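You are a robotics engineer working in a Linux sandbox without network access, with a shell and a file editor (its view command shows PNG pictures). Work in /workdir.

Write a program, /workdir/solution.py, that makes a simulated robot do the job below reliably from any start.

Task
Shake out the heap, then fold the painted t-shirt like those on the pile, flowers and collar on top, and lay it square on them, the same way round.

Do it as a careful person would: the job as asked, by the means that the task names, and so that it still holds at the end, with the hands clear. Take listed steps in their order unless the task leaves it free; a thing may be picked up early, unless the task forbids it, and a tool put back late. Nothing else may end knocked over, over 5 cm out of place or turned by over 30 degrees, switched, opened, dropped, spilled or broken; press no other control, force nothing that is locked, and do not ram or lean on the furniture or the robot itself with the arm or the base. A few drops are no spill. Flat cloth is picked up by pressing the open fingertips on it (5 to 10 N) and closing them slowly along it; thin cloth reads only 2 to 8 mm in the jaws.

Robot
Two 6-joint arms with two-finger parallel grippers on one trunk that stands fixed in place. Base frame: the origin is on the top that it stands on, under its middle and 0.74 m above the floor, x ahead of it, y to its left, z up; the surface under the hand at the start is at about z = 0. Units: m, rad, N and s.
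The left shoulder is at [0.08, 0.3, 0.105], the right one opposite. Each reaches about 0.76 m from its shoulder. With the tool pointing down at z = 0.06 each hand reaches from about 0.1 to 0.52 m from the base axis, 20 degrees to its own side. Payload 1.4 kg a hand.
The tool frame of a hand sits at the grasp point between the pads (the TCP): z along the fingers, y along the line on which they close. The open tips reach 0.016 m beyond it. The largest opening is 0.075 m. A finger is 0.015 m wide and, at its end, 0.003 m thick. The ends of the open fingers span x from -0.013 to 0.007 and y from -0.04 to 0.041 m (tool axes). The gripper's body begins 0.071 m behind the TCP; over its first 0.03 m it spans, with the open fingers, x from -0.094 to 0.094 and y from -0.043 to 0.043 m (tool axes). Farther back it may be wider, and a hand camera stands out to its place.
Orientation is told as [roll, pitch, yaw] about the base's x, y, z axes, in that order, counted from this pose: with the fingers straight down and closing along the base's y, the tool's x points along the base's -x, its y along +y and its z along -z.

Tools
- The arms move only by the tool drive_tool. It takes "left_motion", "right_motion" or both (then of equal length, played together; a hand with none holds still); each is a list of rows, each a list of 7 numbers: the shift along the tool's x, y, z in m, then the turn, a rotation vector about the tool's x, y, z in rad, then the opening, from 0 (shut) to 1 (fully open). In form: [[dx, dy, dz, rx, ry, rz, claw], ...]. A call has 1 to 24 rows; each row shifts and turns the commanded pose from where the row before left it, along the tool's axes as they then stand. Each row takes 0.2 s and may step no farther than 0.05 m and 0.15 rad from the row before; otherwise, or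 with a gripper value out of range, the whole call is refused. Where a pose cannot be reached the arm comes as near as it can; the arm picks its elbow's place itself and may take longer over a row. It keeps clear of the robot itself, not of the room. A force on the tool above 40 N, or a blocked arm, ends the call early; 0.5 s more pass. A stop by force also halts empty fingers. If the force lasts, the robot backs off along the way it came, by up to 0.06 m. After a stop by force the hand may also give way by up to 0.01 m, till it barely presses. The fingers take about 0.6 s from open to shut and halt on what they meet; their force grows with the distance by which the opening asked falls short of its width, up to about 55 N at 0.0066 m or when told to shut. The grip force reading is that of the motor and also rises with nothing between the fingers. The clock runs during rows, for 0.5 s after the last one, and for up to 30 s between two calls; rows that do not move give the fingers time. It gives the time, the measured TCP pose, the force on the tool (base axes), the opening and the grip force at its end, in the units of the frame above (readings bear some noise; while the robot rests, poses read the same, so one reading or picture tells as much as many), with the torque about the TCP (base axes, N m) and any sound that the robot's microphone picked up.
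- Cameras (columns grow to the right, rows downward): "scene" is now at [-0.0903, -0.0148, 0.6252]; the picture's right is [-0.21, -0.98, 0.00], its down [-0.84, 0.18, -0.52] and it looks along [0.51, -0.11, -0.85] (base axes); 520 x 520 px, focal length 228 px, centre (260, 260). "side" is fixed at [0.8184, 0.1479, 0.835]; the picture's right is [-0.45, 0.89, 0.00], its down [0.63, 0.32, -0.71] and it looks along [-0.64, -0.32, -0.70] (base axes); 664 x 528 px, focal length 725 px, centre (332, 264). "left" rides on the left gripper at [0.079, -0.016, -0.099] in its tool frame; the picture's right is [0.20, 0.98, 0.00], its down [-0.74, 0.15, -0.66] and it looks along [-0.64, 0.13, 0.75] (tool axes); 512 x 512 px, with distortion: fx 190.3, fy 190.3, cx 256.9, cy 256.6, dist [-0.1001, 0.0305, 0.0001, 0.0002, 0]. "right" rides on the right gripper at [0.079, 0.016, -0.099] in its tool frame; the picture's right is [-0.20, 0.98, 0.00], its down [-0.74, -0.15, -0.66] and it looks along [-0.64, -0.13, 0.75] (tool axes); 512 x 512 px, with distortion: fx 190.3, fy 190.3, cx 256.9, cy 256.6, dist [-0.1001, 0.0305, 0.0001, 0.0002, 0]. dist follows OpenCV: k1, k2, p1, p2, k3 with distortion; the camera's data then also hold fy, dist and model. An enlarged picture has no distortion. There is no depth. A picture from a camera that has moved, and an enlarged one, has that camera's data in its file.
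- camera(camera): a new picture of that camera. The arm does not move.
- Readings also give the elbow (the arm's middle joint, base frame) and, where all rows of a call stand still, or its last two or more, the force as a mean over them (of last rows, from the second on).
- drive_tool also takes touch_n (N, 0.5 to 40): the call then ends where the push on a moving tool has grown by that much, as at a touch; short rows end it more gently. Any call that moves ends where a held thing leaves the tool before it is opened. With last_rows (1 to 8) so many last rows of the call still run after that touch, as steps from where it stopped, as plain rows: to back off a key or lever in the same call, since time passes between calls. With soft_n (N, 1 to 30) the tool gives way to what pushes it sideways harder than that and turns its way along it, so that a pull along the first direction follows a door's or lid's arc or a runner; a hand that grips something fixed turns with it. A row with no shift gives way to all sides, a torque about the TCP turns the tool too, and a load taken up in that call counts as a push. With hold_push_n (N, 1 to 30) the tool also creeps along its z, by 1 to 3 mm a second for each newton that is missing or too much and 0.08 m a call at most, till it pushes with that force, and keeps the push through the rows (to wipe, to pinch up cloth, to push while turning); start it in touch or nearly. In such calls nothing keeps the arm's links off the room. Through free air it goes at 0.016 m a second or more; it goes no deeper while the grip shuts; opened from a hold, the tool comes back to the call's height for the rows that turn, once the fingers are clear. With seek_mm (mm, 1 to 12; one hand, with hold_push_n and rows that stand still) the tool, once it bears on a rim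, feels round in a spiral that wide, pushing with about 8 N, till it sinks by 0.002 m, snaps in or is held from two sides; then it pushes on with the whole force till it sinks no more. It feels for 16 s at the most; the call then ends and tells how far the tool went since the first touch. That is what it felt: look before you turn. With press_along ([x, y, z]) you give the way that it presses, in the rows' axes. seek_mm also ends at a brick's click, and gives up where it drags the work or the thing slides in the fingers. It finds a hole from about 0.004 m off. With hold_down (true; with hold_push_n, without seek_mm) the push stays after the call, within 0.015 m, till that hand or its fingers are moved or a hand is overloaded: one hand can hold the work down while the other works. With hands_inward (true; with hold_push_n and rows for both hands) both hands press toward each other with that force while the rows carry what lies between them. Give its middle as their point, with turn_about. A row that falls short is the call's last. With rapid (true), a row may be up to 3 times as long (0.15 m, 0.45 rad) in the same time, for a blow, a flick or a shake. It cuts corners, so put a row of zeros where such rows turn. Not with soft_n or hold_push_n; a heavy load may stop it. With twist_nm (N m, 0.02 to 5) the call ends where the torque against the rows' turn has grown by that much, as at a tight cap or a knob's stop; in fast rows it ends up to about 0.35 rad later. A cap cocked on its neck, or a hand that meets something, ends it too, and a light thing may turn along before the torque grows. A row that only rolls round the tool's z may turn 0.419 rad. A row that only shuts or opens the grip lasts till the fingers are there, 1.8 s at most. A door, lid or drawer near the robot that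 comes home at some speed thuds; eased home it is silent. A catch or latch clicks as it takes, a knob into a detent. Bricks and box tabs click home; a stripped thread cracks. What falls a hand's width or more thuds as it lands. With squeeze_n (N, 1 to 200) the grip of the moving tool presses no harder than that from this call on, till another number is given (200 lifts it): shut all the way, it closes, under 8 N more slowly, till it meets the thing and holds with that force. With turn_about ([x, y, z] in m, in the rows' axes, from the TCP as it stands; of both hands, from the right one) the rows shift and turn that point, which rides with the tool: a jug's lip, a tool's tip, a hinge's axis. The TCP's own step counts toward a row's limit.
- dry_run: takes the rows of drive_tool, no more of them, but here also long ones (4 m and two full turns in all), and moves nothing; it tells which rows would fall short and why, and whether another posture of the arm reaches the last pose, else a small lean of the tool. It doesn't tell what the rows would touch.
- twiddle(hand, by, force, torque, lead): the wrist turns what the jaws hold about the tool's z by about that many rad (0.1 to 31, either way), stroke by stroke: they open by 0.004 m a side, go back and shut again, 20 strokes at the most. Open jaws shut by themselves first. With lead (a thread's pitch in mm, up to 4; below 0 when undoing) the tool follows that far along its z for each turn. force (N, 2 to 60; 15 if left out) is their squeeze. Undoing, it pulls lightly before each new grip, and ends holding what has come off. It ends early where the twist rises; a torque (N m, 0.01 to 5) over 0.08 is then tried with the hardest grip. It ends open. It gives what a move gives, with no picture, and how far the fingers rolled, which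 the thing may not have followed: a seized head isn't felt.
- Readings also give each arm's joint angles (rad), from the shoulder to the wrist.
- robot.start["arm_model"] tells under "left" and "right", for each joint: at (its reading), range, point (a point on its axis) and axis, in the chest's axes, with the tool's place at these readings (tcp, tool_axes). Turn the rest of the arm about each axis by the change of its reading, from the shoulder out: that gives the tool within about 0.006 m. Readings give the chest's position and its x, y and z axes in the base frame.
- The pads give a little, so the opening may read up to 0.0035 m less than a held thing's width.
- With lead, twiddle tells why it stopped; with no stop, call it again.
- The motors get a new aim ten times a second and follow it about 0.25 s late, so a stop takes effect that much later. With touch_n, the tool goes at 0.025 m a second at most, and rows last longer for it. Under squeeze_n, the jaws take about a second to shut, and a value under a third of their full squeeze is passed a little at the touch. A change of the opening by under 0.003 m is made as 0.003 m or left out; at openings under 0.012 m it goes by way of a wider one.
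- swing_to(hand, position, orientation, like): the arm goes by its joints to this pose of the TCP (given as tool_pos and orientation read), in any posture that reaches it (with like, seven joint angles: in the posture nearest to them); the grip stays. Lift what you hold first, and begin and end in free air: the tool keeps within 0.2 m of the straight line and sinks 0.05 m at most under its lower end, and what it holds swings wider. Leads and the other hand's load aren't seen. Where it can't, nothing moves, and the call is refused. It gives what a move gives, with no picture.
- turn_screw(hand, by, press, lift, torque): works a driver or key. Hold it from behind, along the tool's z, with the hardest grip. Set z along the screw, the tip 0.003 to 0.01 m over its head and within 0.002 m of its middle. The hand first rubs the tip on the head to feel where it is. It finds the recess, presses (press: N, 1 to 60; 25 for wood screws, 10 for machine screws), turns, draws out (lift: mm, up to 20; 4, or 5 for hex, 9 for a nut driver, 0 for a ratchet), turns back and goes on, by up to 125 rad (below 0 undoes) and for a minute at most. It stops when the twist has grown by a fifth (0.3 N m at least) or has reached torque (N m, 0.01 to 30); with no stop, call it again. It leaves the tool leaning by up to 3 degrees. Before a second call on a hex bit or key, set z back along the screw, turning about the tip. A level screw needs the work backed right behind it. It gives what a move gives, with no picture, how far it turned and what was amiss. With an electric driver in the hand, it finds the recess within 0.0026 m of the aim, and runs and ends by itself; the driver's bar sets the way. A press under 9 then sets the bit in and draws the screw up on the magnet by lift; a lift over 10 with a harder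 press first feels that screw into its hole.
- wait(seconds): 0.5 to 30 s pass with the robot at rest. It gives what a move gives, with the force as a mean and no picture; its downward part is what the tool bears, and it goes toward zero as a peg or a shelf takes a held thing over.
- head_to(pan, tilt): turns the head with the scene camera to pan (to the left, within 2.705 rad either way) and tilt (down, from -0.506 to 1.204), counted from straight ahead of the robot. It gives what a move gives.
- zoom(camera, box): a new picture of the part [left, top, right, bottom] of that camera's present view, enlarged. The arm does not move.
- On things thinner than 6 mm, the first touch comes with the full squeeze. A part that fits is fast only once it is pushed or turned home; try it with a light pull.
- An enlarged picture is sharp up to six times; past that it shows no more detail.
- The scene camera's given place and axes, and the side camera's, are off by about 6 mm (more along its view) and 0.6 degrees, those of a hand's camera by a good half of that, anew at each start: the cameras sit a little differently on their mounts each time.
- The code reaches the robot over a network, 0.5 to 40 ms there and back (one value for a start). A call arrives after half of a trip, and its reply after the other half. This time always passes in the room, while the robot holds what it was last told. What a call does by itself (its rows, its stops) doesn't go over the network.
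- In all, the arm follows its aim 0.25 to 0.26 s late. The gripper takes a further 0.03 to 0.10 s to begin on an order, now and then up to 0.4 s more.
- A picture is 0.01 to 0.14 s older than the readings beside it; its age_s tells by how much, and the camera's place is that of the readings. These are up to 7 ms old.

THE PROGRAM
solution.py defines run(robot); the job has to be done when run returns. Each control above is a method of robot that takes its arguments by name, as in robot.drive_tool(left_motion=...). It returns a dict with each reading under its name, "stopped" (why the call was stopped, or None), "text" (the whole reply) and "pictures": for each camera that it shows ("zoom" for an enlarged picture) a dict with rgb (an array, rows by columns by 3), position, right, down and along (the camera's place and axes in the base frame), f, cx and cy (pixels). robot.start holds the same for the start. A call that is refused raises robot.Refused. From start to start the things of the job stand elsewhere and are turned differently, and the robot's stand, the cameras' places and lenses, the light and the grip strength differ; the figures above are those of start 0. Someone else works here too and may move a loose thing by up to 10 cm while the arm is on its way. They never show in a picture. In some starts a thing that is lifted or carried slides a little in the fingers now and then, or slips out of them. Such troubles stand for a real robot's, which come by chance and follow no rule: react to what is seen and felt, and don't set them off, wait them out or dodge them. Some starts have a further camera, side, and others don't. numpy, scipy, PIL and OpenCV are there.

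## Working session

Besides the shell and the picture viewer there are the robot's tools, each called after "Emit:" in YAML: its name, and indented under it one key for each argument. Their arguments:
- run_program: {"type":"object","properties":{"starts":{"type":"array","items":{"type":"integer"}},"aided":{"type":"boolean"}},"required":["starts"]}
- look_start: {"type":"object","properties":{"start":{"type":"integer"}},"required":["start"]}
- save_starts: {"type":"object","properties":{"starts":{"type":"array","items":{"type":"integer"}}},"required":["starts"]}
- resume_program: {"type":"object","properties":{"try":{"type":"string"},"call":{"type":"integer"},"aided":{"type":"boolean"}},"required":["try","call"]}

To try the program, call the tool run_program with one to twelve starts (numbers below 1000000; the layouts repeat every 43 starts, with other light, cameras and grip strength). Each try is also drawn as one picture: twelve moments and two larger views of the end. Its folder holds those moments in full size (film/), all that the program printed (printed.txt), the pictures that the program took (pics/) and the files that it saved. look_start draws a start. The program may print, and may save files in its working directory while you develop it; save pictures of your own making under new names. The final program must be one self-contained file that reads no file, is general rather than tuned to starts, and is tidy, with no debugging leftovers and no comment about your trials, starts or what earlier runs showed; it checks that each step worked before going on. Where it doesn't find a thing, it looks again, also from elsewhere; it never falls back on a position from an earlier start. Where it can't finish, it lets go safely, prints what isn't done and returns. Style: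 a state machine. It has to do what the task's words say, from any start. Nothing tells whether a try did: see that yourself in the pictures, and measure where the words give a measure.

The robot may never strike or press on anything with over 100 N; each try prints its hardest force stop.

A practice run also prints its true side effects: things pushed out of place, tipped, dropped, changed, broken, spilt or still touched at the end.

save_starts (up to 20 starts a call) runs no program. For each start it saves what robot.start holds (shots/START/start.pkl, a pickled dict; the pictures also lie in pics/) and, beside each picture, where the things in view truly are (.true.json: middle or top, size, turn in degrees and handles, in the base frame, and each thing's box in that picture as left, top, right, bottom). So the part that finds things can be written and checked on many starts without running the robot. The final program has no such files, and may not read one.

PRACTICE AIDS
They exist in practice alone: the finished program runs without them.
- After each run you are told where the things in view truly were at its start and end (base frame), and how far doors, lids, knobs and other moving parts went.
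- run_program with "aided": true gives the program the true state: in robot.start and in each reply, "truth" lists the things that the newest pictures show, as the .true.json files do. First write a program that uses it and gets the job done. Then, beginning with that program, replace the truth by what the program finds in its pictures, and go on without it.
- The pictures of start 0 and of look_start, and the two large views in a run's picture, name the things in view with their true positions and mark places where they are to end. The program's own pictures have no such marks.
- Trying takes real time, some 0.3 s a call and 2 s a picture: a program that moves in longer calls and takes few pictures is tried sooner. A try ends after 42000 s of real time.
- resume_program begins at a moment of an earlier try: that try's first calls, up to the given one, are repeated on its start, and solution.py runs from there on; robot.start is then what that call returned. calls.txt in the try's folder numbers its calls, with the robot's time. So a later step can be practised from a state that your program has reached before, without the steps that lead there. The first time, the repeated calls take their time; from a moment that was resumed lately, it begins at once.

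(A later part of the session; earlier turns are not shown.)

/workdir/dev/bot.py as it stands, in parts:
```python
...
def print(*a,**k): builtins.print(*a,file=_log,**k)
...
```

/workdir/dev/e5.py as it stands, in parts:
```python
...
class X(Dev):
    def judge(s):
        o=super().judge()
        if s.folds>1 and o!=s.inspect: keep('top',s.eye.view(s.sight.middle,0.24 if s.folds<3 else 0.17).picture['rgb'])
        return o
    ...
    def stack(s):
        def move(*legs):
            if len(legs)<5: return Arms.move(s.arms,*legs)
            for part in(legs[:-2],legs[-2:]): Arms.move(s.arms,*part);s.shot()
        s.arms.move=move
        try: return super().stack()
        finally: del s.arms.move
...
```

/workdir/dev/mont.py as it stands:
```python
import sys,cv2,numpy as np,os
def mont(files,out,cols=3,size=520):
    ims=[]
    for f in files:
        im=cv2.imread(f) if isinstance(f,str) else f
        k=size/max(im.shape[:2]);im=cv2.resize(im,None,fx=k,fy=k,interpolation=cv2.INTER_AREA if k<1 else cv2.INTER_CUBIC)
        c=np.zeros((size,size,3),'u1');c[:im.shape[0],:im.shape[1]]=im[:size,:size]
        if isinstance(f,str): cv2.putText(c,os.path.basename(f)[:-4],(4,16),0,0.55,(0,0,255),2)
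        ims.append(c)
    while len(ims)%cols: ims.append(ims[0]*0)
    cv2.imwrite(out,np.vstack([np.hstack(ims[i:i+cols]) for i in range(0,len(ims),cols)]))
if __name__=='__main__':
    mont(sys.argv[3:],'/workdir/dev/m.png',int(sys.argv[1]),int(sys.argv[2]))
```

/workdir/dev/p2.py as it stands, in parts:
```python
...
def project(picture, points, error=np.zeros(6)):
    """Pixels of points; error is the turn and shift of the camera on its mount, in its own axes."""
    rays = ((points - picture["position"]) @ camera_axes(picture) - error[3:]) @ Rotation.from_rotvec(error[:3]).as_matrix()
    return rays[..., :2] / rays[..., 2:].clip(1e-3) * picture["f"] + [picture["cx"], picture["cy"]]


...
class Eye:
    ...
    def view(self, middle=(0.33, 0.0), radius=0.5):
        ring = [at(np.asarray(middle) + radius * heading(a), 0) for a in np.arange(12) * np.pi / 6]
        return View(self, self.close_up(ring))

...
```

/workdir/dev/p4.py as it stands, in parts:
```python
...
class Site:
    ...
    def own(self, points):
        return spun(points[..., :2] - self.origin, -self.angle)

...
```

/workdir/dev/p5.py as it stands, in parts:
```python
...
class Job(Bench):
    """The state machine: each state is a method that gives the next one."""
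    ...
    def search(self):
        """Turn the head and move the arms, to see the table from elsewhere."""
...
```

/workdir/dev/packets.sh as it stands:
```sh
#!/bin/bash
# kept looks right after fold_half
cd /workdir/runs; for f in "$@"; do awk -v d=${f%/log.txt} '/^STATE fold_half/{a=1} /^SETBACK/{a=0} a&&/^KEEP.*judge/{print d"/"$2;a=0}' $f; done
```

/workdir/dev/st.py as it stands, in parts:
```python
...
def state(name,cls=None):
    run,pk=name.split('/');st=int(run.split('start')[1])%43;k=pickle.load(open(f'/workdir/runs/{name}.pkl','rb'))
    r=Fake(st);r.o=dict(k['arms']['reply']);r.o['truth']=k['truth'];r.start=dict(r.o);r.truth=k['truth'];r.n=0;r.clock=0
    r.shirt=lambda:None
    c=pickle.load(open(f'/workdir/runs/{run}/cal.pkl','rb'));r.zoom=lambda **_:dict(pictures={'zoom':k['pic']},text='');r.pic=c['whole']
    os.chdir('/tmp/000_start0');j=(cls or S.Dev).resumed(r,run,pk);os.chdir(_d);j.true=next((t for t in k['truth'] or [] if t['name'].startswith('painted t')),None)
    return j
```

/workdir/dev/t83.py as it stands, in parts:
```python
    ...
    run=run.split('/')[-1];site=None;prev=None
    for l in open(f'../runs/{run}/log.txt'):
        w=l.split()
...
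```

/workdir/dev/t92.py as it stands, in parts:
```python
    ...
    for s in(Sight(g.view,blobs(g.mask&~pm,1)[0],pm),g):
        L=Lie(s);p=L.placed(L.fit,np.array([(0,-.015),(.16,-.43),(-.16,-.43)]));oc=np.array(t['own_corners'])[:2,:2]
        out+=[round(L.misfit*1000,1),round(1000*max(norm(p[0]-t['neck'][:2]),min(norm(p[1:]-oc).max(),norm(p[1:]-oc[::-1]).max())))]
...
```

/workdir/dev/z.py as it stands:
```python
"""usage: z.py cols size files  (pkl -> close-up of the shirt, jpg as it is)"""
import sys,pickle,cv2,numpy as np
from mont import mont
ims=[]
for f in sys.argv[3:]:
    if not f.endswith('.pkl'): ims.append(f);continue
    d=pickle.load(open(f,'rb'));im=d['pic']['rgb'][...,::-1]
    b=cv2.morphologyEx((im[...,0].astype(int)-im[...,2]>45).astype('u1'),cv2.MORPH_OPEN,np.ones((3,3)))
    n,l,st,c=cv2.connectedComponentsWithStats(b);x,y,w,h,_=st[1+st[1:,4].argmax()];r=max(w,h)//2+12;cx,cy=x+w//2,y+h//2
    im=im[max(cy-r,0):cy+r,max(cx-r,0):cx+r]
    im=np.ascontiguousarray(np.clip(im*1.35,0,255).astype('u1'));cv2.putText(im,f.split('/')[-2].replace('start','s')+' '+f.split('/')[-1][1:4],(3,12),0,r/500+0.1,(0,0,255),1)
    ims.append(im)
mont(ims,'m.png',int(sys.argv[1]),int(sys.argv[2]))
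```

```bash
cd /workdir/dev; cat t91.py; cat st.py; cat t39.py; F=$(./packets.sh 09[2-8]_start*/log.txt 2>/dev/null); cd ../runs; F=$(../dev/packets.sh 09[2-8]_start*/log.txt); echo $F; for d in 09[2-8]_start*; do grep -q LANDING $d/log.txt && { echo $d; grep LANDING $d/log.txt | tail -2; grep -E "^OWN" $d/log.txt | cut -c1-130; }; done; cd ../dev; python3 z.py 5 300 $(for f in $F; do echo ../runs/$f.pkl; done)
```

```text
"""packets before each stack pinch in 099, with the number of calls that followed"""
from cs import *
from mont import mont
from scipy.spatial import cKDTree
ims=[]
for s in(33,34,35,36,38,39,40,41,42):
    j=cstate(f'099_start{s}');ks=sorted(j.P);k=''.join('z' if 'zoom' in j.P[i] else 's' for i in ks)
    L=[l.split() for l in open(f'../runs/099_start{s}/calls.txt')];z=[i for i,l in enumerate(L) if l[3]=='zoom'];Z=[i for i in ks if 'zoom' in j.P[i]]
    for n,m in list(enumerate(re.finditer('szszszs',k[4:])))[1:]:
        i=4+m.start()-1;back=[]
        while True:
            j.show(ks[i]);g=j.look()
            if j.grid.area(g.mask)>0.06: break
            back.insert(0,(ks[i],g));i-=1
        for p,g in back:
            q=Z.index(p);t=[float(l[1]) for l in L[z[q]:z[q+1]] if l[3] in('drive_tool','zoom')];mid=j.eye.at_height(g.middle,0.02)
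            im=top_view(g.view.picture,Grid((mid[0]-.17,mid[0]+.17),(mid[1]-.17,mid[1]+.17),0.0012),0.02)[0]
            im=np.ascontiguousarray(np.clip(im[...,::-1]*1.25,0,255).astype('u1'));cv2.putText(im,f'{s}.{n} {p} c{len(t)-1}',(5,22),0,0.7,(0,0,255),2);ims.append(im);print(s,n,p,np.diff(t).round(1))
mont(ims,'m.png',8,245)
"""Load a kept state into a Job on the stand-in: j=state('059_start0/k005_judge')"""
import sys,os,pickle,numpy as np,builtins
from fake import Fake
os.makedirs('/tmp/000_start0',exist_ok=True);_d=os.getcwd();os.chdir('/tmp/000_start0');sys.path.insert(0,'/workdir')
import solution as S
from solution import *
os.chdir(_d);S.print=print=builtins.print;S.keep=lambda *a:None
def state(name,cls=None):
    run,pk=name.split('/');st=int(run.split('start')[1])%43;k=pickle.load(open(f'/workdir/runs/{name}.pkl','rb'))
    r=Fake(st);r.o=dict(k['arms']['reply']);r.o['truth']=k['truth'];r.start=dict(r.o);r.truth=k['truth'];r.n=0;r.clock=0
    r.shirt=lambda:None
    c=pickle.load(open(f'/workdir/runs/{run}/cal.pkl','rb'));r.zoom=lambda **_:dict(pictures={'zoom':k['pic']},text='');r.pic=c['whole']
    os.chdir('/tmp/000_start0');j=(cls or S.Dev).resumed(r,run,pk);os.chdir(_d);j.true=next((t for t in k['truth'] or [] if t['name'].startswith('painted t')),None)
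    return j
"""dry-run states from kept looks: t39.py name..."""
from st import *
import traceback
Arms.play=S._play
for n in sys.argv[1:]:
    j=state(n);print('=====',n);f=j.judge
    try:
        for i in range(3):
            j.state=f.__name__;print('STATE',j.state);f=f()
            if i==0: print('misfit',round(j.lie.misfit*1000,1))
            if f.__name__ in('judge','inspect'): break
    except Setback as e: print('SETBACK',e)
092_start1/k002_judge 093_start9/k002_judge 094_start1/k002_judge 095_start1/k002_judge 096_start9/k002_judge 097_start17/k011_judge 097_start2/k010_judge 097_start24/k011_judge 097_start29/k016_judge 097_start4/k008_judge 097_start8/k008_judge 098_start0/k010_judge 098_start18/k010_judge 098_start32/k012_judge
092_start1
  LANDING left x 0.072 closing [-0.56  0.83  0.  ] collar dir [ 0.87  0.36 -0.33] fingers [-0.12 -0.7  -0.71]
  LANDING right x -0.067 closing [-0.43  0.9   0.  ] collar dir [-0.61  0.64  0.46] fingers [-0.01  0.58 -0.82]
093_start9
  LANDING left x 0.07 closing [-0.56  0.83  0.  ] collar dir [ 0.68  0.12 -0.73] fingers [-0.45 -0.83 -0.31]
  LANDING right x -0.067 closing [0.41 0.91 0.  ] collar dir [-0.74  0.66  0.13] fingers [-0.17 -0.19 -0.97]
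094_start1
  LANDING left x 0.069 closing [-0.7   0.72  0.  ] collar dir [ 0.74  0.52 -0.42] fingers [-0.13 -0.67 -0.73]
  LANDING right x -0.072 closing [-0.27  0.96  0.  ] collar dir [-0.58  0.63  0.52] fingers [ 0.22  0.73 -0.65]
OWN corners [[-73, -117, 63], [104, -113, 51], [94, 89, 53], [-66, 87, 67]] neck [42, 84, 43] hem,cuffs [[-85, 55, 52], [40, 65, 5
095_start1
  LANDING left x 0.069 closing [-0.7   0.72  0.  ] collar dir [ 0.94  0.24 -0.24] fingers [-0.12 -0.77 -0.63]
  LANDING right x -0.072 closing [-0.27  0.96  0.  ] collar dir [-0.49  0.71  0.51] fingers [ 0.33  0.69 -0.64]
OWN corners [[-53, -109, 51], [113, -104, 53], [131, 72, 44], [-74, 101, 71]] neck [27, 111, 43] hem,cuffs [[-59, 62, 51], [97, 62
096_start9
  LANDING left x 0.075 closing [-0.41  0.91  0.  ] collar dir [ 0.8   0.04 -0.6 ] fingers [-0.44 -0.79 -0.42]
  LANDING right x -0.062 closing [-0.58  0.81  0.  ] collar dir [-0.66  0.75 -0.01] fingers [-0.23 -0.22 -0.95]
OWN corners [[101, -87, 48], [74, 158, 36], [-123, 119, 30], [-80, -106, 56]] neck [-36, 129, 7] hem,cuffs [[-38, 44, 57], [86, 33
097_start17
  LANDING left x 0.076 closing [-0.56  0.83  0.  ] collar dir [ 0.81  0.47 -0.35] fingers [-0.04 -0.63 -0.77]
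  LANDING right x -0.074 closing [-0.81 -0.58  0.  ] collar dir [ 0.39  0.91 -0.17] fingers [-0.14  0.24 -0.96]
OWN corners [[74, -113, 66], [138, 94, 9], [-67, 143, 71], [-89, -104, 49]] neck [4, 137, 20] hem,cuffs [[-37, 21, 55], [30, 24, 4
OWN corners [[79, -105, 72], [132, 101, 22], [-72, 143, 71], [-91, -103, 48]] neck [2, 132, 17] hem,cuffs [[-35, 21, 54], [29, 24,
097_start2
  LANDING left x -0.073 closing [ 0.43 -0.9   0.  ] collar dir [-0.71  0.53 -0.46] fingers [-0.07 -0.66 -0.75]
  LANDING right x 0.065 closing [-0.81  0.58  0.  ] collar dir [0.63 0.71 0.3 ] fingers [ 0.31  0.52 -0.79]
OWN corners [[73, -108, 65], [79, 136, 48], [-99, 124, 49], [-89, -112, 71]] neck [19, 124, 27] hem,cuffs [[-28, 3, 53], [11, 17, 
097_start24
  LANDING left x 0.07 closing [-0.7   0.72  0.  ] collar dir [ 0.73  0.29 -0.62] fingers [-0.39 -0.73 -0.56]
  LANDING right x -0.072 closing [0.41 0.91 0.  ] collar dir [-0.74  0.54  0.4 ] fingers [-0.15  0.38 -0.91]
OWN corners [[-88, -110, 64], [89, -91, 53], [92, 112, 54], [-100, 110, 53]] neck [-12, 120, 41] hem,cuffs [[-41, 43, 53], [40, 40
097_start29
  LANDING left x -0.073 closing [ 0.58 -0.81  0.  ] collar dir [-0.81  0.46 -0.35] fingers [-0.09 -0.62 -0.78]
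  LANDING right x 0.071 closing [-0.81  0.58  0.  ] collar dir [0.64 0.7  0.32] fingers [ 0.25  0.68 -0.69]
OWN corners [[85, -109, 72], [88, 144, 27], [-104, 125, 49], [-72, -118, 60]] neck [6, 137, 5] hem,cuffs [[-4, -34, 49], [45, -16,
097_start4
  LANDING left x 0.086 closing [-0.56  0.83  0.  ] collar dir [ 0.58  0.38 -0.72] fingers [-0.33 -0.79 -0.52]
  LANDING right x -0.088 closing [0.25 0.97 0.  ] collar dir [-0.73  0.49  0.47] fingers [-0.35  0.33 -0.88]
OWN corners [[-86, -101, 48], [93, -108, 50], [107, 101, 52], [-79, 120, 54]] neck [3, 124, 36] hem,cuffs [[-18, 53, 49], [39, 46,
OWN corners [[-95, -94, 44], [91, -107, 55], [107, 92, 54], [-89, 120, 50]] neck [-8, 121, 33] hem,cuffs [[-19, 53, 49], [38, 46, 
097_start8
  LANDING left x -0.07 closing [ 0.58 -0.81  0.  ] collar dir [-0.6   0.59 -0.53] fingers [-0.14 -0.68 -0.72]
  LANDING right x 0.067 closing [-0.81  0.58  0.  ] collar dir [0.74 0.65 0.16] fingers [ 0.12  0.57 -0.82]
OWN corners [[-93, -103, 58], [87, -109, 55], [94, 123, 58], [-89, 126, 45]] neck [10, 124, 21] hem,cuffs [[-15, 22, 51], [30, 28,
098_start0
  LANDING left x 0.077 closing [-0.7   0.72  0.  ] collar dir [ 0.67  0.52 -0.53] fingers [-0.03 -0.7  -0.72]
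  LANDING right x -0.081 closing [-0.27  0.96  0.  ] collar dir [-0.77  0.46  0.44] fingers [ 0.04  0.76 -0.65]
OWN corners [[-81, -110, 59], [108, -83, 56], [103, 108, 36], [-134, 87, 42]] neck [-29, 123, 31] hem,cuffs [[-84, 56, 51], [10, 5
098_start18
  LANDING left x -0.06 closing [ 0.43 -0.9   0.  ] collar dir [-0.72  0.52 -0.46] fingers [-0.1  -0.64 -0.77]
  LANDING right x 0.061 closing [-0.81  0.58  0.  ] collar dir [0.65 0.61 0.46] fingers [ 0.28  0.72 -0.63]
098_start32
  LANDING left x 0.068 closing [-0.7   0.72  0.  ] collar dir [ 0.7   0.56 -0.44] fingers [-0.11 -0.68 -0.72]
  LANDING right x -0.073 closing [-0.27  0.96  0.  ] collar dir [-0.75  0.47  0.45] fingers [ 0.07  0.77 -0.63]
OWN corners [[100, -104, 50], [101, 100, 34], [-80, 120, 58], [-83, -112, 52]] neck [9, 122, 38] hem,cuffs [[-55, 26, 50], [46, 30
```

View /workdir/dev/m.png

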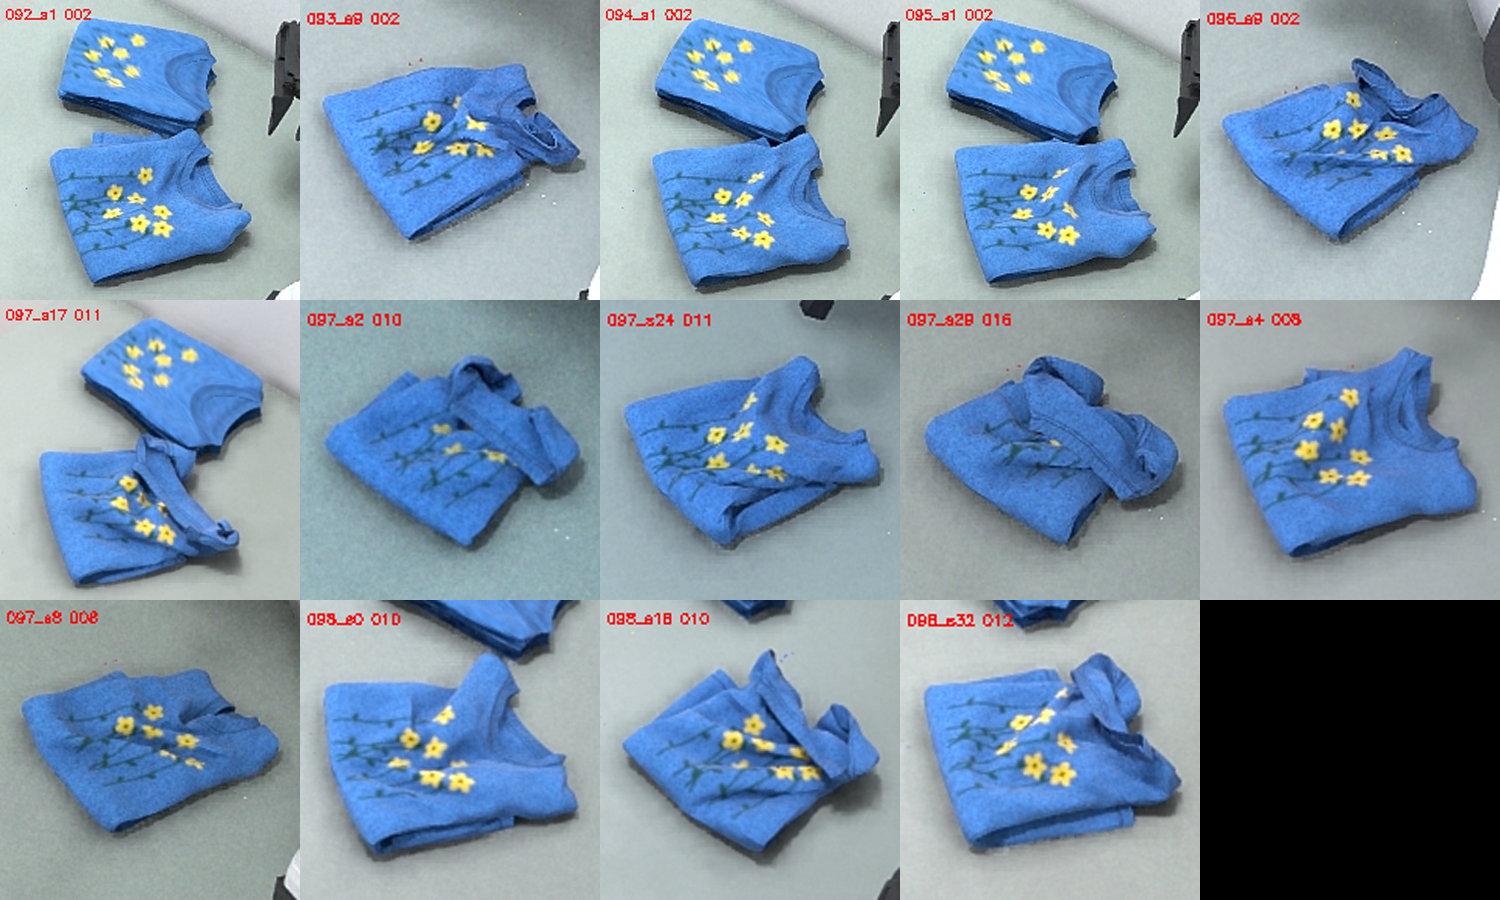

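```bash
cd /workdir/dev; F=""; for s in 20 38 41 17 18 29; do F="$F $(ls ../runs/101_start$s/k*_carry.jpg | tail -2) $(ls ../runs/101_start$s/k*_inspect.jpg|tail -1)"; done; python3 z.py 6 300 $F; for s in 38 29; do awk '/^STATE stack/{a=1;next} /^STATE/{a=0} a' ../runs/101_start$s/log.txt | cut -c1-220; done; ls ../runs | head -150 | tr '\n' ' '
```

```text
PINCH {'left': (array([ 0.23 , -0.127]), array([ 0.44, -0.16, -0.42])), 'right': (array([ 0.363, -0.109]), array([0.02, 0.15, 1.13]))}
  faults [0.087, 0.054, 0.094, 0.007, 0.007] {'left': array([ 0.23, -0.13,  0.06]), 'right': array([ 0.36, -0.11,  0.06])}
  [175 drive_tool wall 7 dt 8.5 t 306.6] L [0.2247, -0.1219, 0.0731] F[-1.8, 4.6, -1.1] w 0.0401 R [0.3628, -0.1117, 0.0682] F[4.7, 2.0, 1.0] w 0.0398
  [lag [ 2. -1. -4.] [1. 0. 3.] tip [ 0.228 -0.126  0.059] [ 0.362 -0.11   0.052] 0
  [176 drive_tool wall 34 dt 1.7 t 308.3] L [0.227, -0.1223, 0.0213] F[0.3, -0.9, 11.7] w 0.0403 R [0.3642, -0.1099, 0.0227] F[0.3, -0.1, 11.9] w 0.0398
  [lag [ -8.  21. -35.] [ -4.  -6. -24.] tip [ 0.231 -0.127  0.007] [ 0.363 -0.108  0.007] 0
  [177 drive_tool wall 108 dt 2.9 t 311.2] L [0.2299, -0.1244, 0.0206] F[-0.4, 3.2, 10.4] w 0.008 R [0.3588, -0.1148, 0.0227] F[-0.1, -1.0, 13.3] w 0.0052
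  [lag [-12.  26. -37.] [  1.  -1. -25.] tip [ 0.234 -0.129  0.006] [ 0.358 -0.113  0.006] 0
  [178 drive_tool wall 57 dt 1.3 t 312.5] L [0.2309, -0.121, 0.0361] F[0.4, 1.5, -1.1] w 0.0078 R [0.3574, -0.1147, 0.0353] F[-3.0, -2.3, -2.0] w 0.0051
  [lag [-2. -2.  3.] [8. 4. 6.] tip [ 0.235 -0.125  0.022] [ 0.356 -0.113  0.019] 0
  [179 drive_tool wall 169 dt 5.0 t 317.5] L [0.3832, -0.2606, 0.127] F[2.2, -4.1, 1.0] w 0.007 R [0.4504, -0.382, 0.1225] F[-3.1, 2.7, -1.3] w 0.0047
  [lag [-3.  0. -5.] [ 18. -14.   5.] tip [ 0.387 -0.272  0.118] [ 0.454 -0.378  0.108] 0
KEEP k012_carry 
  [181 drive_tool wall 72 dt 1.7 t 319.2] L [0.5023, -0.1685, 0.1537] F[-5.5, 3.8, -3.1] w 0.0069 R [0.5737, -0.2895, 0.1486] F[-7.3, 2.2, -3.3] w 0.0046
  [lag [ 0.  3. -4.] [16. -9.  6.] tip [ 0.509 -0.179  0.145] [ 0.581 -0.285  0.136] 0
KEEP k013_carry 
  [183 drive_tool wall 49 dt 1.2 t 320.4] L [0.5729, -0.1209, 0.1321] F[-4.1, 2.4, -2.5] w 0.0068 R [0.6452, -0.2407, 0.1369] F[-9.3, 1.5, -2.3] w 0.0045
  [lag [ 2.  3. -2.] [ 15. -10.   7.] tip [ 0.581 -0.13   0.124] [ 0.654 -0.236  0.125] 0
  [184 drive_tool wall 90 dt 1.3 t 321.7] L [0.6013, -0.1038, 0.0772] F[-7.3, 3.6, -1.8] w 0.0068 R [0.6739, -0.2218, 0.0832] F[-9.0, -0.3, -0.2] w 0.0045
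  [lag [ 1.  6. -6.] [12. -9.  0.] tip [ 0.609 -0.113  0.069] [ 0.682 -0.217  0.072] 0
  [185 drive_tool wall 179 dt 7.6 t 329.3] L [0.5852, -0.07, 0.1247] F[6.9, -5.1, 1.5] w 0.0304 R [0.6613, -0.2305, 0.1372] F[1.1, -0.6, -1.5] w 0.0299
  [lag [-0.  1. -0.] [ 2. -2.  5.] tip [ 0.593 -0.079  0.116] [ 0.67  -0.226  0.126] 0
PINCH {'left': (array([ 0.417, -0.12 ]), array([ 0.57,  0.04, -0.01])), 'right': (array([ 0.268, -0.119]), array([-0.01,  0.25, -1.72]))}
  [188 drive_tool wall 8 dt 11.2 t 345.0] L [0.4114, -0.1271, 0.076] F[2.6, -3.4, 1.7] w 0.0399 R [0.2671, -0.1154, 0.0729] F[0.2, -0.3, 0.6] w 0.0388
  [lag [1. 1. 1.] [-1. -0. -3.] tip [ 0.416 -0.121  0.054] [ 0.269 -0.119  0.058] 0
  [189 drive_tool wall 36 dt 1.7 t 346.7] L [0.4129, -0.1288, 0.0341] F[-1.0, 1.6, 11.9] w 0.0399 R [0.2635, -0.1146, 0.0151] F[-1.4, -0.5, 9.2] w 0.0384
  [lag [-18.  25. -52.] [ -8.   1. -17.] tip [ 0.417 -0.123  0.013] [ 0.265 -0.118  0.001] 0
  [190 drive_tool wall 74 dt 2.4 t 349.1] L [0.4082, -0.1358, 0.0342] F[-2.7, 1.5, 11.6] w 0.0046 R [0.2666, -0.1108, 0.0139] F[-0.6, -1.5, 7.5] w 0.0046
  [lag [-15.  35. -56.] [-12.  -3. -17.] tip [ 0.413 -0.13   0.013] [ 0.268 -0.114 -0.001] 0
  [191 drive_tool wall 38 dt 1.4 t 350.5] L [0.4081, -0.1306, 0.0485] F[4.1, -4.9, 0.9] w 0.0046 R [0.2652, -0.1149, 0.0383] F[-0.1, -0.3, -1.3] w 0.0046
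  [lag [ 5.  5. -2.] [ 0. -1.  1.] tip [ 0.412 -0.124  0.027] [ 0.267 -0.118  0.024] 0
  [192 drive_tool wall 82 dt 3.0 t 353.5] L [0.5547, -0.0162, 0.1198] F[6.2, -1.3, 1.4] w 0.0046 R [0.4138, 0.0212, 0.1133] F[-2.4, -2.5, -2.5] w 0.0046
  [lag [ 6.  5. -1.] [ 2.  2. -0.] tip [ 0.555 -0.018  0.101] [0.416 0.026 0.1  ] 0
KEEP k014_carry 
  [194 drive_tool wall 64 dt 2.3 t 355.8] L [0.6016, 0.1357, 0.1481] F[-2.6, -0.6, -1.0] w 0.0042 R [0.459, 0.1601, 0.1433] F[-5.3, -7.4, -3.9] w 0.0042
  [lag [6. 5. 5.] [-1.  5.  1.] tip [0.603 0.133 0.13 ] [0.461 0.169 0.134] 0
KEEP k015_carry 
  [196 drive_tool wall 44 dt 1.3 t 357.1] L [0.6294, 0.2219, 0.1471] F[-7.3, -1.2, -2.4] w 0.0042 R [0.4826, 0.2411, 0.1303] F[-4.7, -7.5, -1.7] w 0.0042
  [lag [4. 6. 1.] [-0.  4.  3.] tip [0.631 0.219 0.129] [0.485 0.253 0.124] 0
  [197 drive_tool wall 36 dt 1.5 t 358.6] L [0.64, 0.2501, 0.086] F[-9.2, -1.9, -1.7] w 0.0042 R [0.4934, 0.2743, 0.076] F[3.7, 6.0, 0.1] w 0.0042
  [lag [ 5.  9. -1.] [-1.  2. -3.] tip [0.64  0.248 0.067] [0.495 0.287 0.071] 0
  [198 drive_tool wall 63 dt 3.1 t 361.7] L [0.6275, 0.28, 0.1357] F[7.0, 1.4, 3.0] w 0.0296 R [0.4722, 0.2485, 0.1226] F[-0.2, -1.2, -0.3] w 0.0296
  [lag [0. 4. 4.] [-2. -1.  1.] tip [0.628 0.278 0.117] [0.474 0.261 0.117] 0
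004_start5 005_start0 005_start16 005_start2 005_start5 006_start0 006_start11 006_start13 006_start17 006_start2 006_start21 006_start7 006_start9 007_start13 007_start15 007_start2 008_start0 008_start11 008_start2 008_start21 008_start7 008_start9 009_start0 009_start1 010_start0 010_start11 010_start2 010_start21 010_start7 010_start9 011_start0 011_start16 011_start2 011_start3 011_start7 011_start9 012_start2 012_start26 012_start9 013_start0 013_start16 013_start17 013_start2 013_start21 013_start3 013_start7 013_start9 014_start0 014_start1 014_start15 014_start7 015_start0 015_start11 015_start16 015_start2 015_start21 015_start3 015_start7 015_start9 016_start0 016_start1 016_start11 016_start7 017_start21 018_start21 019_start21 020_start21 021_start21 022_start21 023_start21 024_start21 025_start0 026_start21 027_start21 028_start21 029_start21 030_start21 031_start21 032_start21 033_start21 034_start21 035_start21 036_start21 037_start21 038_start21 039_start21 040_start21 041_start21 042_start21 043_start21 044_start21 045_start21 046_start21 047_start21 048_start21 049_start21 050_start21 051_start21 052_start21 053_start21 054_start0 054_start11 054_start12 054_start16 054_start2 054_start3 054_start7 054_start9 055_start0 056_start0 057_start0 058_start0 059_start0 060_start1 060_start13 060_start17 060_start4 060_start5 060_start8 061_start8 062_start8 063_start8 064_start13 065_start17 066_start13 067_start17 068_start8 069_start13 070_start17 071_start8 072_start13 073_start13 074_start17 075_start17 076_start8 077_start8 078_start8 079_start13 080_start17 081_start1 082_start5 083_start8 084_start13 085_start17 086_start1 087_start5 088_start11 088_start16 088_start18 088_start2 
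```

View /workdir/dev/m.png

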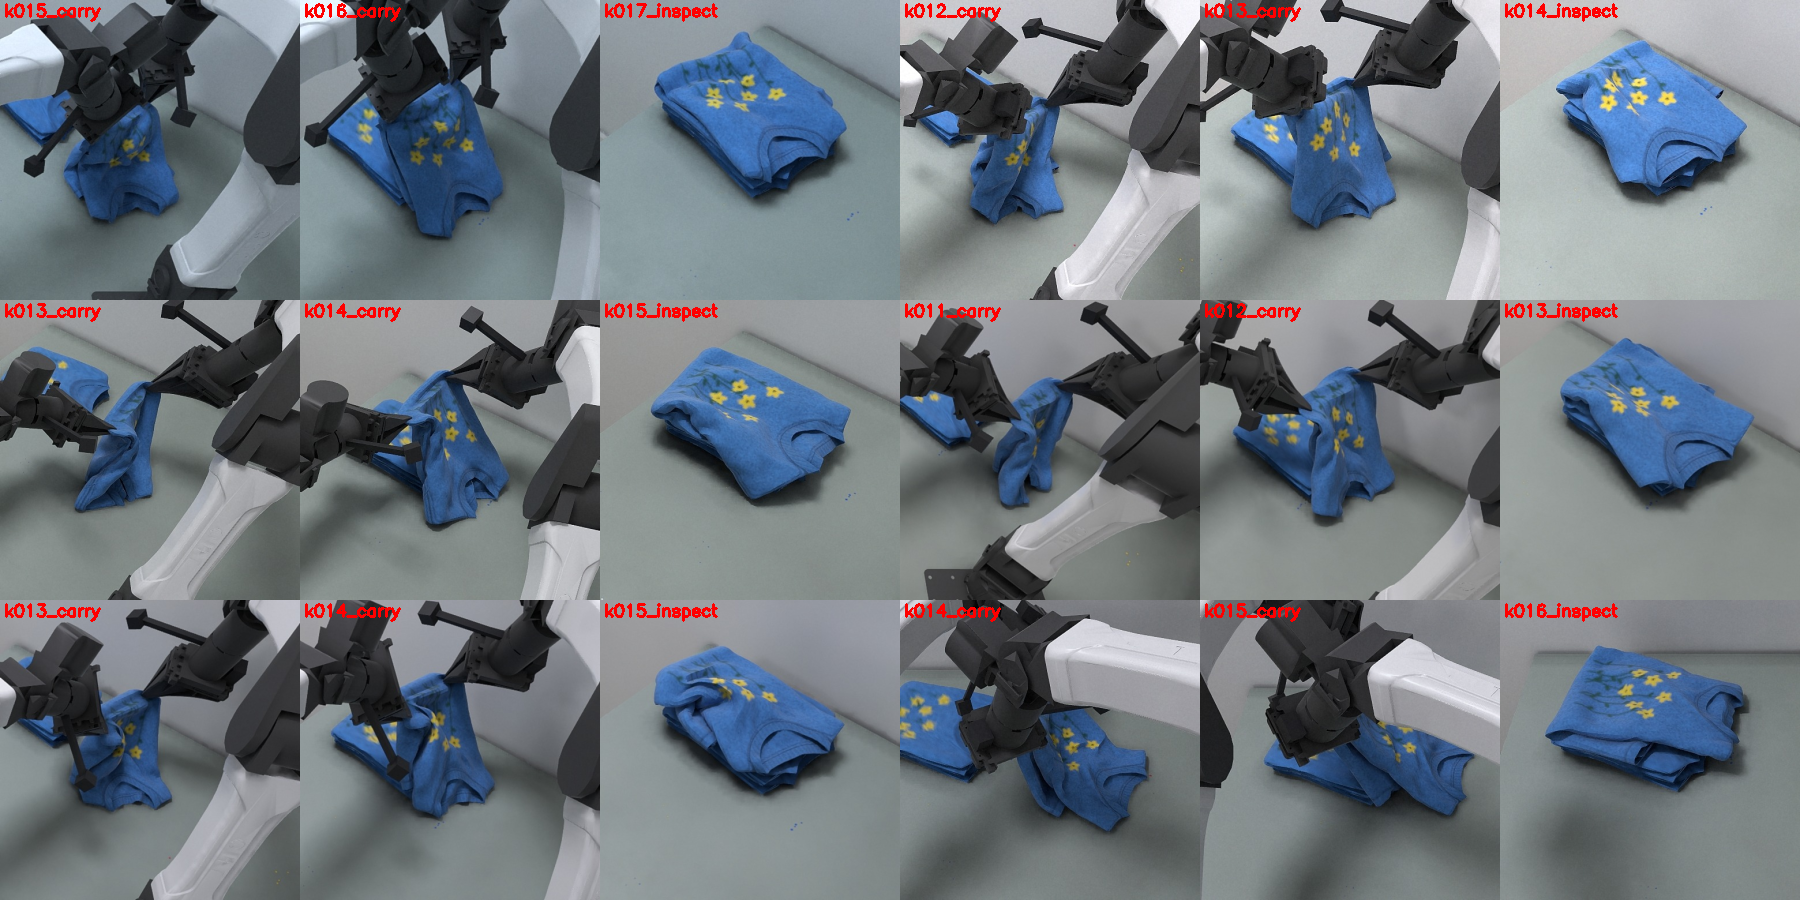

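```bash
cd /workdir/dev; cat > t93.py <<'E'
import re,glob,numpy as np,ast
np.set_printoptions(precision=0,suppress=True,linewidth=200)
def spun(v,a): c,s=np.cos(a),np.sin(a);return np.stack([c*v[...,0]-s*v[...,1],s*v[...,0]+c*v[...,1]],-1)
for f in sorted(glob.glob('../runs/0[6-9]*/log.txt')+glob.glob('../runs/1*/log.txt')):
    T=B=None;on=False;land=[]
    for l in open(f):
        if l.startswith('TRUTH'):
            m=re.match(r'TRUTH (\[\[.*?\]\]) (\[.*?\])',l);t=np.array(ast.literal_eval(m[1])+[ast.literal_eval(m[2])])
            if on: T2=t
            else: T=t
        if l.startswith('BOX'):
            b=[float(x) for x in re.findall(r'-?\d+\.?\d*',l)]
            if on and B and T is not None:
                a=np.radians(B[2]);o=lambda p:1000*spun(p[...,:2]-B[:2],-a)
                h0,h1=o(T[:2]),o(T2[:2]);k=np.argsort(h0[:,0]);h0,h1=h0[k],h1[k]
                ang=lambda h:np.degrees(np.arctan2(*(h[1]-h[0])[::-1]))
                fold=np.array(b[:2])+spun(np.array([0,-b[4]/2]),np.radians(b[2]))
                print(f.split('/')[2].ljust(12),'hem',h0.ravel(),'moved',(h1-h0).ravel(),'rot %4.0f'%(ang(h1)-ang(h0)),'foldrot %4.0f'%((b[2]-B[2])%360-180),'fold',o(fold),'want %.0f'%(1000*(B[4]/2-0.025-0.229)),'neck',o(T[4]),o(T2[4]),*land[-2:])
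            on=False;B=b
        if 'LANDING' in l: land.append(l.split()[1][0]+l.split()[3])
        if l.startswith('STATE fold_half'): on=True
        if l.startswith('SETBACK'): on=False
E
python3 t93.py
```

```text
060_start13  hem [ -26. -204.    3. -208.] moved [ 0. -1. -4.  3.] rot    8 foldrot    1 fold [  0. -47.] want -43 neck [  7. 207.] [ -11. -212.]
060_start17  hem [ -22. -211.   31. -206.] moved [  4.   3. -11.   3.] rot    1 foldrot   -1 fold [ -1. -41.] want -41 neck [  2. 210.] [  -2. -255.]
060_start5   hem [   1. -204.   18. -202.] moved [ -7. -10. -11. -15.] rot  -18 foldrot  -17 fold [ 36. -79.] want -42 neck [  9. 211.] [ -22. -195.]
060_start8   hem [ -17. -204.   62. -215.] moved [ -8.  -7. -40. -16.] rot  -16 foldrot  -12 fold [ 36. -74.] want -39 neck [ -0. 210.] [ -10. -221.]
061_start8   hem [ -17. -204.   62. -215.] moved [ -6.  -3. -25. -12.] rot  -11 foldrot  -10 fold [ 29. -58.] want -39 neck [ -0. 210.] [ -13. -220.]
063_start8   hem [ -30. -204.   80. -217.] moved [ 4. 17. 25. 10.] rot   -2 foldrot   -5 fold [ 28. -50.] want -40 neck [-13. 210.] [ -20. -254.]
064_start13  hem [ -30. -205.   28. -209.] moved [ 3.  9.  1. 13.] rot    4 foldrot    2 fold [  4. -49.] want -44 neck [ -6. 206.] [  -7. -209.]
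065_start17  hem [ -26. -212.   56. -203.] moved [  4.   7. -18.   7.] rot    2 foldrot    6 fold [-33. -61.] want -42 neck [ -7. 208.] [  -8. -205.]
066_start13  hem [ -30. -205.   28. -209.] moved [5. 1. 2. 6.] rot    5 foldrot    8 fold [-10. -48.] want -44 neck [ -6. 206.] [ -31. -156.]
067_start17  hem [ -26. -212.   56. -203.] moved [  0.   6. -14.  12.] rot    6 foldrot    1 fold [ -0. -37.] want -42 neck [ -7. 208.] [  20. -221.]
068_start8   hem [ -30. -205.   81. -218.] moved [ 2.  2. 27.  4.] rot    2 foldrot    2 fold [  5. -38.] want -39 neck [-12. 209.] [  -9. -263.]
078_start8   hem [ -15. -203.   67. -213.] moved [-2.  1. -7.  6.] rot    3 foldrot    0 fold [ 5. -5.] want -43 neck [ -3. 209.] [  -2. -126.]
079_start13  hem [ -23. -205.   21. -202.] moved [  2.   6. -14.   1.] rot   -7 foldrot    4 fold [ -1. -29.] want -43 neck [ -2. 206.] [  13. -133.]
080_start17  hem [ -23. -210.   34. -206.] moved [ 2.  8. -6. 10.] rot    3 foldrot   -5 fold [ 6. -7.] want -42 neck [ -3. 209.] [  -2. -159.]
081_start1   hem [ -69. -190.   13. -207.] moved [ 5. 11.  3.  4.] rot   -5 foldrot    0 fold [-4. -5.] want -41 neck [-14. 215.] [  -7. -112.]
082_start5   hem [  -6. -207.   21. -201.] moved [-0.  1.  0. -6.] rot  -15 foldrot  -12 fold [ 14. -57.] want -42 neck [  2. 211.] [   9. -115.]
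083_start8   hem [ -20. -206.   28. -214.] moved [  2. -26.   6. -16.] rot   11 foldrot    0 fold [  5. -25.] want -41 neck [-10. 208.] [ -11. -209.]
084_start13  hem [ -26. -206.   -1. -205.] moved [  8. -16.   8. -13.] rot    5 foldrot    6 fold [ -5. -24.] want -43 neck [ -5. 207.] [   2. -151.]
085_start17  hem [ -25. -210.   33. -207.] moved [ -1. -17.   1. -14.] rot    3 foldrot   -2 fold [  1. -23.] want -42 neck [ -6. 209.] [   7. -204.]
086_start1   hem [ -50. -199.   13. -206.] moved [ 33. -22. -18. -30.] rot  -45 foldrot  -11 fold [ 13. -45.] want -42 neck [ -7. 211.] [ -14. -132.]
087_start5   hem [  -4. -195.   14. -202.] moved [ -4. -19.  -9. -30.] rot  -34 foldrot  -24 fold [ 26. -68.] want -41 neck [ 15. 211.] [  15. -139.]
088_start9   hem [ -21. -205.   69. -220.] moved [ -3. -33.  72. -22.] rot    8 foldrot   -5 fold [ 14. -58.] want -41 neck [ -6. 207.] [ -10. -267.]
089_start0   hem [ -31. -211.   54. -192.] moved [  8. -27.  -1. -23.] rot    5 foldrot    2 fold [ -2. -57.] want -41 neck [  1. 210.] [   9. -263.]
089_start12  hem [ -26. -214.   35. -205.] moved [ 18. -43.  11. -23.] rot   20 foldrot   22 fold [-33. -97.] want -43 neck [-15. 205.] [ -26. -191.]
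089_start14  hem [ -20. -210.   42. -216.] moved [ 12. -41.  16. -35.] rot    6 foldrot    5 fold [ -8. -69.] want -43 neck [-11. 206.] [  -2. -237.]
089_start18  hem [ -23. -205.   13. -202.] moved [ 16. -37.  13. -27.] rot   17 foldrot   13 fold [-35. -73.] want -42 neck [ -4. 209.] [ -28. -189.]
089_start19  hem [ -35. -210.   30. -186.] moved [  6. -30.   0. -23.] rot    8 foldrot    1 fold [ -5. -53.] want -41 neck [ -2. 212.] [  -5. -253.]
089_start21  hem [ -24. -212.   14. -205.] moved [  6. -53.  11. -43.] rot   11 foldrot    7 fold [-11. -75.] want -41 neck [-16. 207.] [ -19. -220.]
089_start23  hem [ -28. -206.   18. -195.] moved [ -9. -26.  -6. -31.] rot   -6 foldrot   -8 fold [ 13. -55.] want -44 neck [  2. 211.] [  35. -212.]
089_start3   hem [ -32. -208.   42. -206.] moved [  4. -62.   2. -52.] rot    7 foldrot    5 fold [ -9. -88.] want -43 neck [ -2. 206.] [ -29. -205.]
091_start1   hem [ -29. -204.   86. -211.] moved [ 13. -49.  12. -28.] rot   10 foldrot   16 fold [-30. -77.] want -42 neck [  1. 207.] [ -14. -186.]
091_start16  hem [ -16. -200.   30. -199.] moved [ -2. -37.  -9. -36.] rot    2 foldrot    2 fold [ -7. -64.] want -44 neck [ -4. 202.] [ -22. -218.]
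091_start9   hem [ -52. -204.   44. -211.] moved [ 15. -52.  -6. -46.] rot    3 foldrot    3 fold [  3. -68.] want -43 neck [  0. 205.] [  18. -222.]
092_start1   hem [ -29. -204.   86. -211.] moved [ -1. -50.   7. -52.] rot   -0 foldrot   -5 fold [  9. -82.] want -42 neck [  1. 207.] [   8. -310.] l0.072 r-0.067
093_start9   hem [ -52. -204.   44. -211.] moved [ -8. -24.  -1. -26.] rot   -1 foldrot   -2 fold [ -3. -74.] want -43 neck [  0. 205.] [ -39. -272.] l0.07 r-0.067
094_start1   hem [ -29. -204.   86. -211.] moved [ -2. -39.  -1. -42.] rot   -2 foldrot   -5 fold [ 10. -75.] want -43 neck [  1. 207.] [  -2. -291.] l0.069 r-0.072
095_start1   hem [ -29. -204.   86. -211.] moved [ -0. -47.   1. -45.] rot    1 foldrot  -10 fold [ 20. -89.] want -43 neck [  1. 207.] [  -4. -317.] l0.069 r-0.072
096_start9   hem [ -52. -204.   44. -211.] moved [  8. -56.   9. -51.] rot    2 foldrot   10 fold [  -9. -116.] want -43 neck [  0. 205.] [  15. -307.] l0.075 r-0.062
097_start17  hem [ -20. -212.   37. -207.] moved [  1. -36.  -2. -43.] rot   -8 foldrot   -3 fold [   1. -105.] want -41 neck [-11. 210.] [ -19. -240.] l0.076 r-0.074
097_start2   hem [ -17. -215.   33. -199.] moved [ 38. -68.   6. -54.] rot   41 foldrot   27 fold [ -49. -127.] want -40 neck [-20. 204.] [ -29. -252.] l-0.073 r0.065
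097_start24  hem [ -35. -201.   40. -209.] moved [ -2. -38.  -1. -41.] rot   -3 foldrot   -1 fold [  3. -83.] want -41 neck [ -1. 208.] [  -5. -294.] l0.07 r-0.072
097_start29  hem [ -28. -207.   18. -197.] moved [ 21. -66.   2. -51.] rot   30 foldrot   30 fold [ -39. -141.] want -40 neck [-22. 209.] [ -33. -244.] l-0.073 r0.071
097_start4   hem [ -18. -200.   47. -203.] moved [ -2. -43.  -7. -42.] rot    2 foldrot    1 fold [ -9. -82.] want -42 neck [ 20. 209.] [  29. -294.] l0.086 r-0.088
097_start8   hem [ -22. -207.   21. -204.] moved [ 33. -65.  22. -50.] rot   26 foldrot   14 fold [ -13. -116.] want -41 neck [-12. 208.] [  -4. -330.] l-0.07 r0.067
098_start0   hem [ -22. -200.   48. -211.] moved [  6. -44.   0. -50.] rot   -6 foldrot   -3 fold [ 11. -90.] want -44 neck [  3. 209.] [  36. -313.] l0.077 r-0.081
098_start18  hem [ -27. -196.   18. -201.] moved [ 20. -62.   8. -42.] rot   31 foldrot   29 fold [ -62. -118.] want -44 neck [ -5. 209.] [ -29. -242.] l-0.06 r0.061
098_start32  hem [ -24. -201.   42. -195.] moved [ -3. -38.   2. -41.] rot   -2 foldrot   -4 fold [  6. -87.] want -44 neck [ -4. 205.] [  13. -244.] l0.068 r-0.073
101_start13  hem [ -28. -220.   30. -204.] moved [ 27. -50.  27. -32.] rot   15 foldrot   26 fold [ -47. -107.] want -41 neck [ -6. 209.] [ -17. -198.] l-0.064 r0.068
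101_start17  hem [ -22. -206.   55. -212.] moved [ 11. -36.  -1. -31.] rot    3 foldrot   -6 fold [  2. -77.] want -44 neck [  2. 208.] [ -17. -277.] l0.06 r-0.065
101_start18  hem [ -26. -205.   17. -204.] moved [ -1. -39.  -4. -39.] rot   -0 foldrot   -8 fold [  9. -92.] want -43 neck [ -4. 210.] [   9. -236.] l0.066 r-0.076
101_start20  hem [ -30. -209.   29. -205.] moved [-15. -29.  -8. -32.] rot   -3 foldrot   -9 fold [  5. -69.] want -44 neck [-21. 202.] [ -33. -266.] l0.071 r-0.075
101_start29  hem [ -23. -208.   25. -212.] moved [-15. -61. -16. -67.] rot   -7 foldrot  -17 fold [  35. -127.] want -41 neck [ -4. 207.] [  -7. -275.] l0.073 r-0.08
101_start38  hem [ -31. -203.   30. -210.] moved [  1. -44.   3. -45.] rot   -0 foldrot   -5 fold [  2. -84.] want -42 neck [ -3. 206.] [  -1. -286.] l0.067 r-0.074
101_start41  hem [ -24. -192.   41. -202.] moved [ -4. -46. -15. -51.] rot   -7 foldrot   -7 fold [   7. -107.] want -41 neck [-12. 212.] [  13. -184.] l0.084 r-0.073
101_start7   hem [ -30. -212.   56. -175.] moved [  8. -58. -11. -49.] rot   11 foldrot   23 fold [ -34. -125.] want -47 neck [  6. 199.] [  20. -258.] l0.075 r-0.066
```

```bash
cd /workdir/dev; cat > t94.py <<'E'
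from st import *
from mont import mont
import subprocess,glob,re
ims=[]
for run in sys.argv[1:]:
    for n in subprocess.run(['./packets.sh',run+'/log.txt'],capture_output=True,text=True).stdout.split():
        j=state(n);S.print=lambda *a,**k:None;j.arms.park=lambda *a:None;j.state='x';Job.judge(j);b=j.box
        pic=j.sight.view.picture;N=360;u,v=np.meshgrid(np.linspace(-.16,.16,N),np.linspace(.18,-.14,N));P=b.frame(np.stack([u,v,0*u+0.02],-1))
        px=project(pic,P.reshape(-1,3)).reshape(N,N,2).astype('f4');im=cv2.remap(pic['rgb'],px[...,0],px[...,1],cv2.INTER_CUBIC)
        im=np.ascontiguousarray(np.clip(im[...,::-1]*1.3,0,255).astype('u1'));Q=lambda p:(int((b.frame.own(np.array(p))[0]+.16)/.32*N),int((.18-b.frame.own(np.array(p))[1])/.32*N))
        if j.true:
            for i,c in enumerate(j.true['own_corners']+[j.true['neck']]): cv2.circle(im,Q(c),3,[(0,0,255),(0,0,255),(0,255,0),(0,255,0),(255,255,255)][i],-1)
        cv2.polylines(im,[np.array([Q(b.frame([x*b.width,y*b.length,0])) for x,y in((1,1),(1,-1),(-1,-1),(-1,1))])],True,(0,255,255),1)
        o=[l for l in open(f'../runs/{run}/log.txt') if l.startswith('OWN')]
        cv2.putText(im,run+(' neck'+re.search(r'neck (\[.*?\])',o[0])[1] if o else ''),(3,16),0,0.5,(0,0,255),1);ims.append(im)
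mont(ims,'m.png',5,360)
E
python3 t94.py 101_start{20,7,38,41,17,18,29} 097_start{17,24,4} 096_start9 094_start1 095_start1 098_start{0,32} 2>&1 | tail -3
```

```text
(no output)
```

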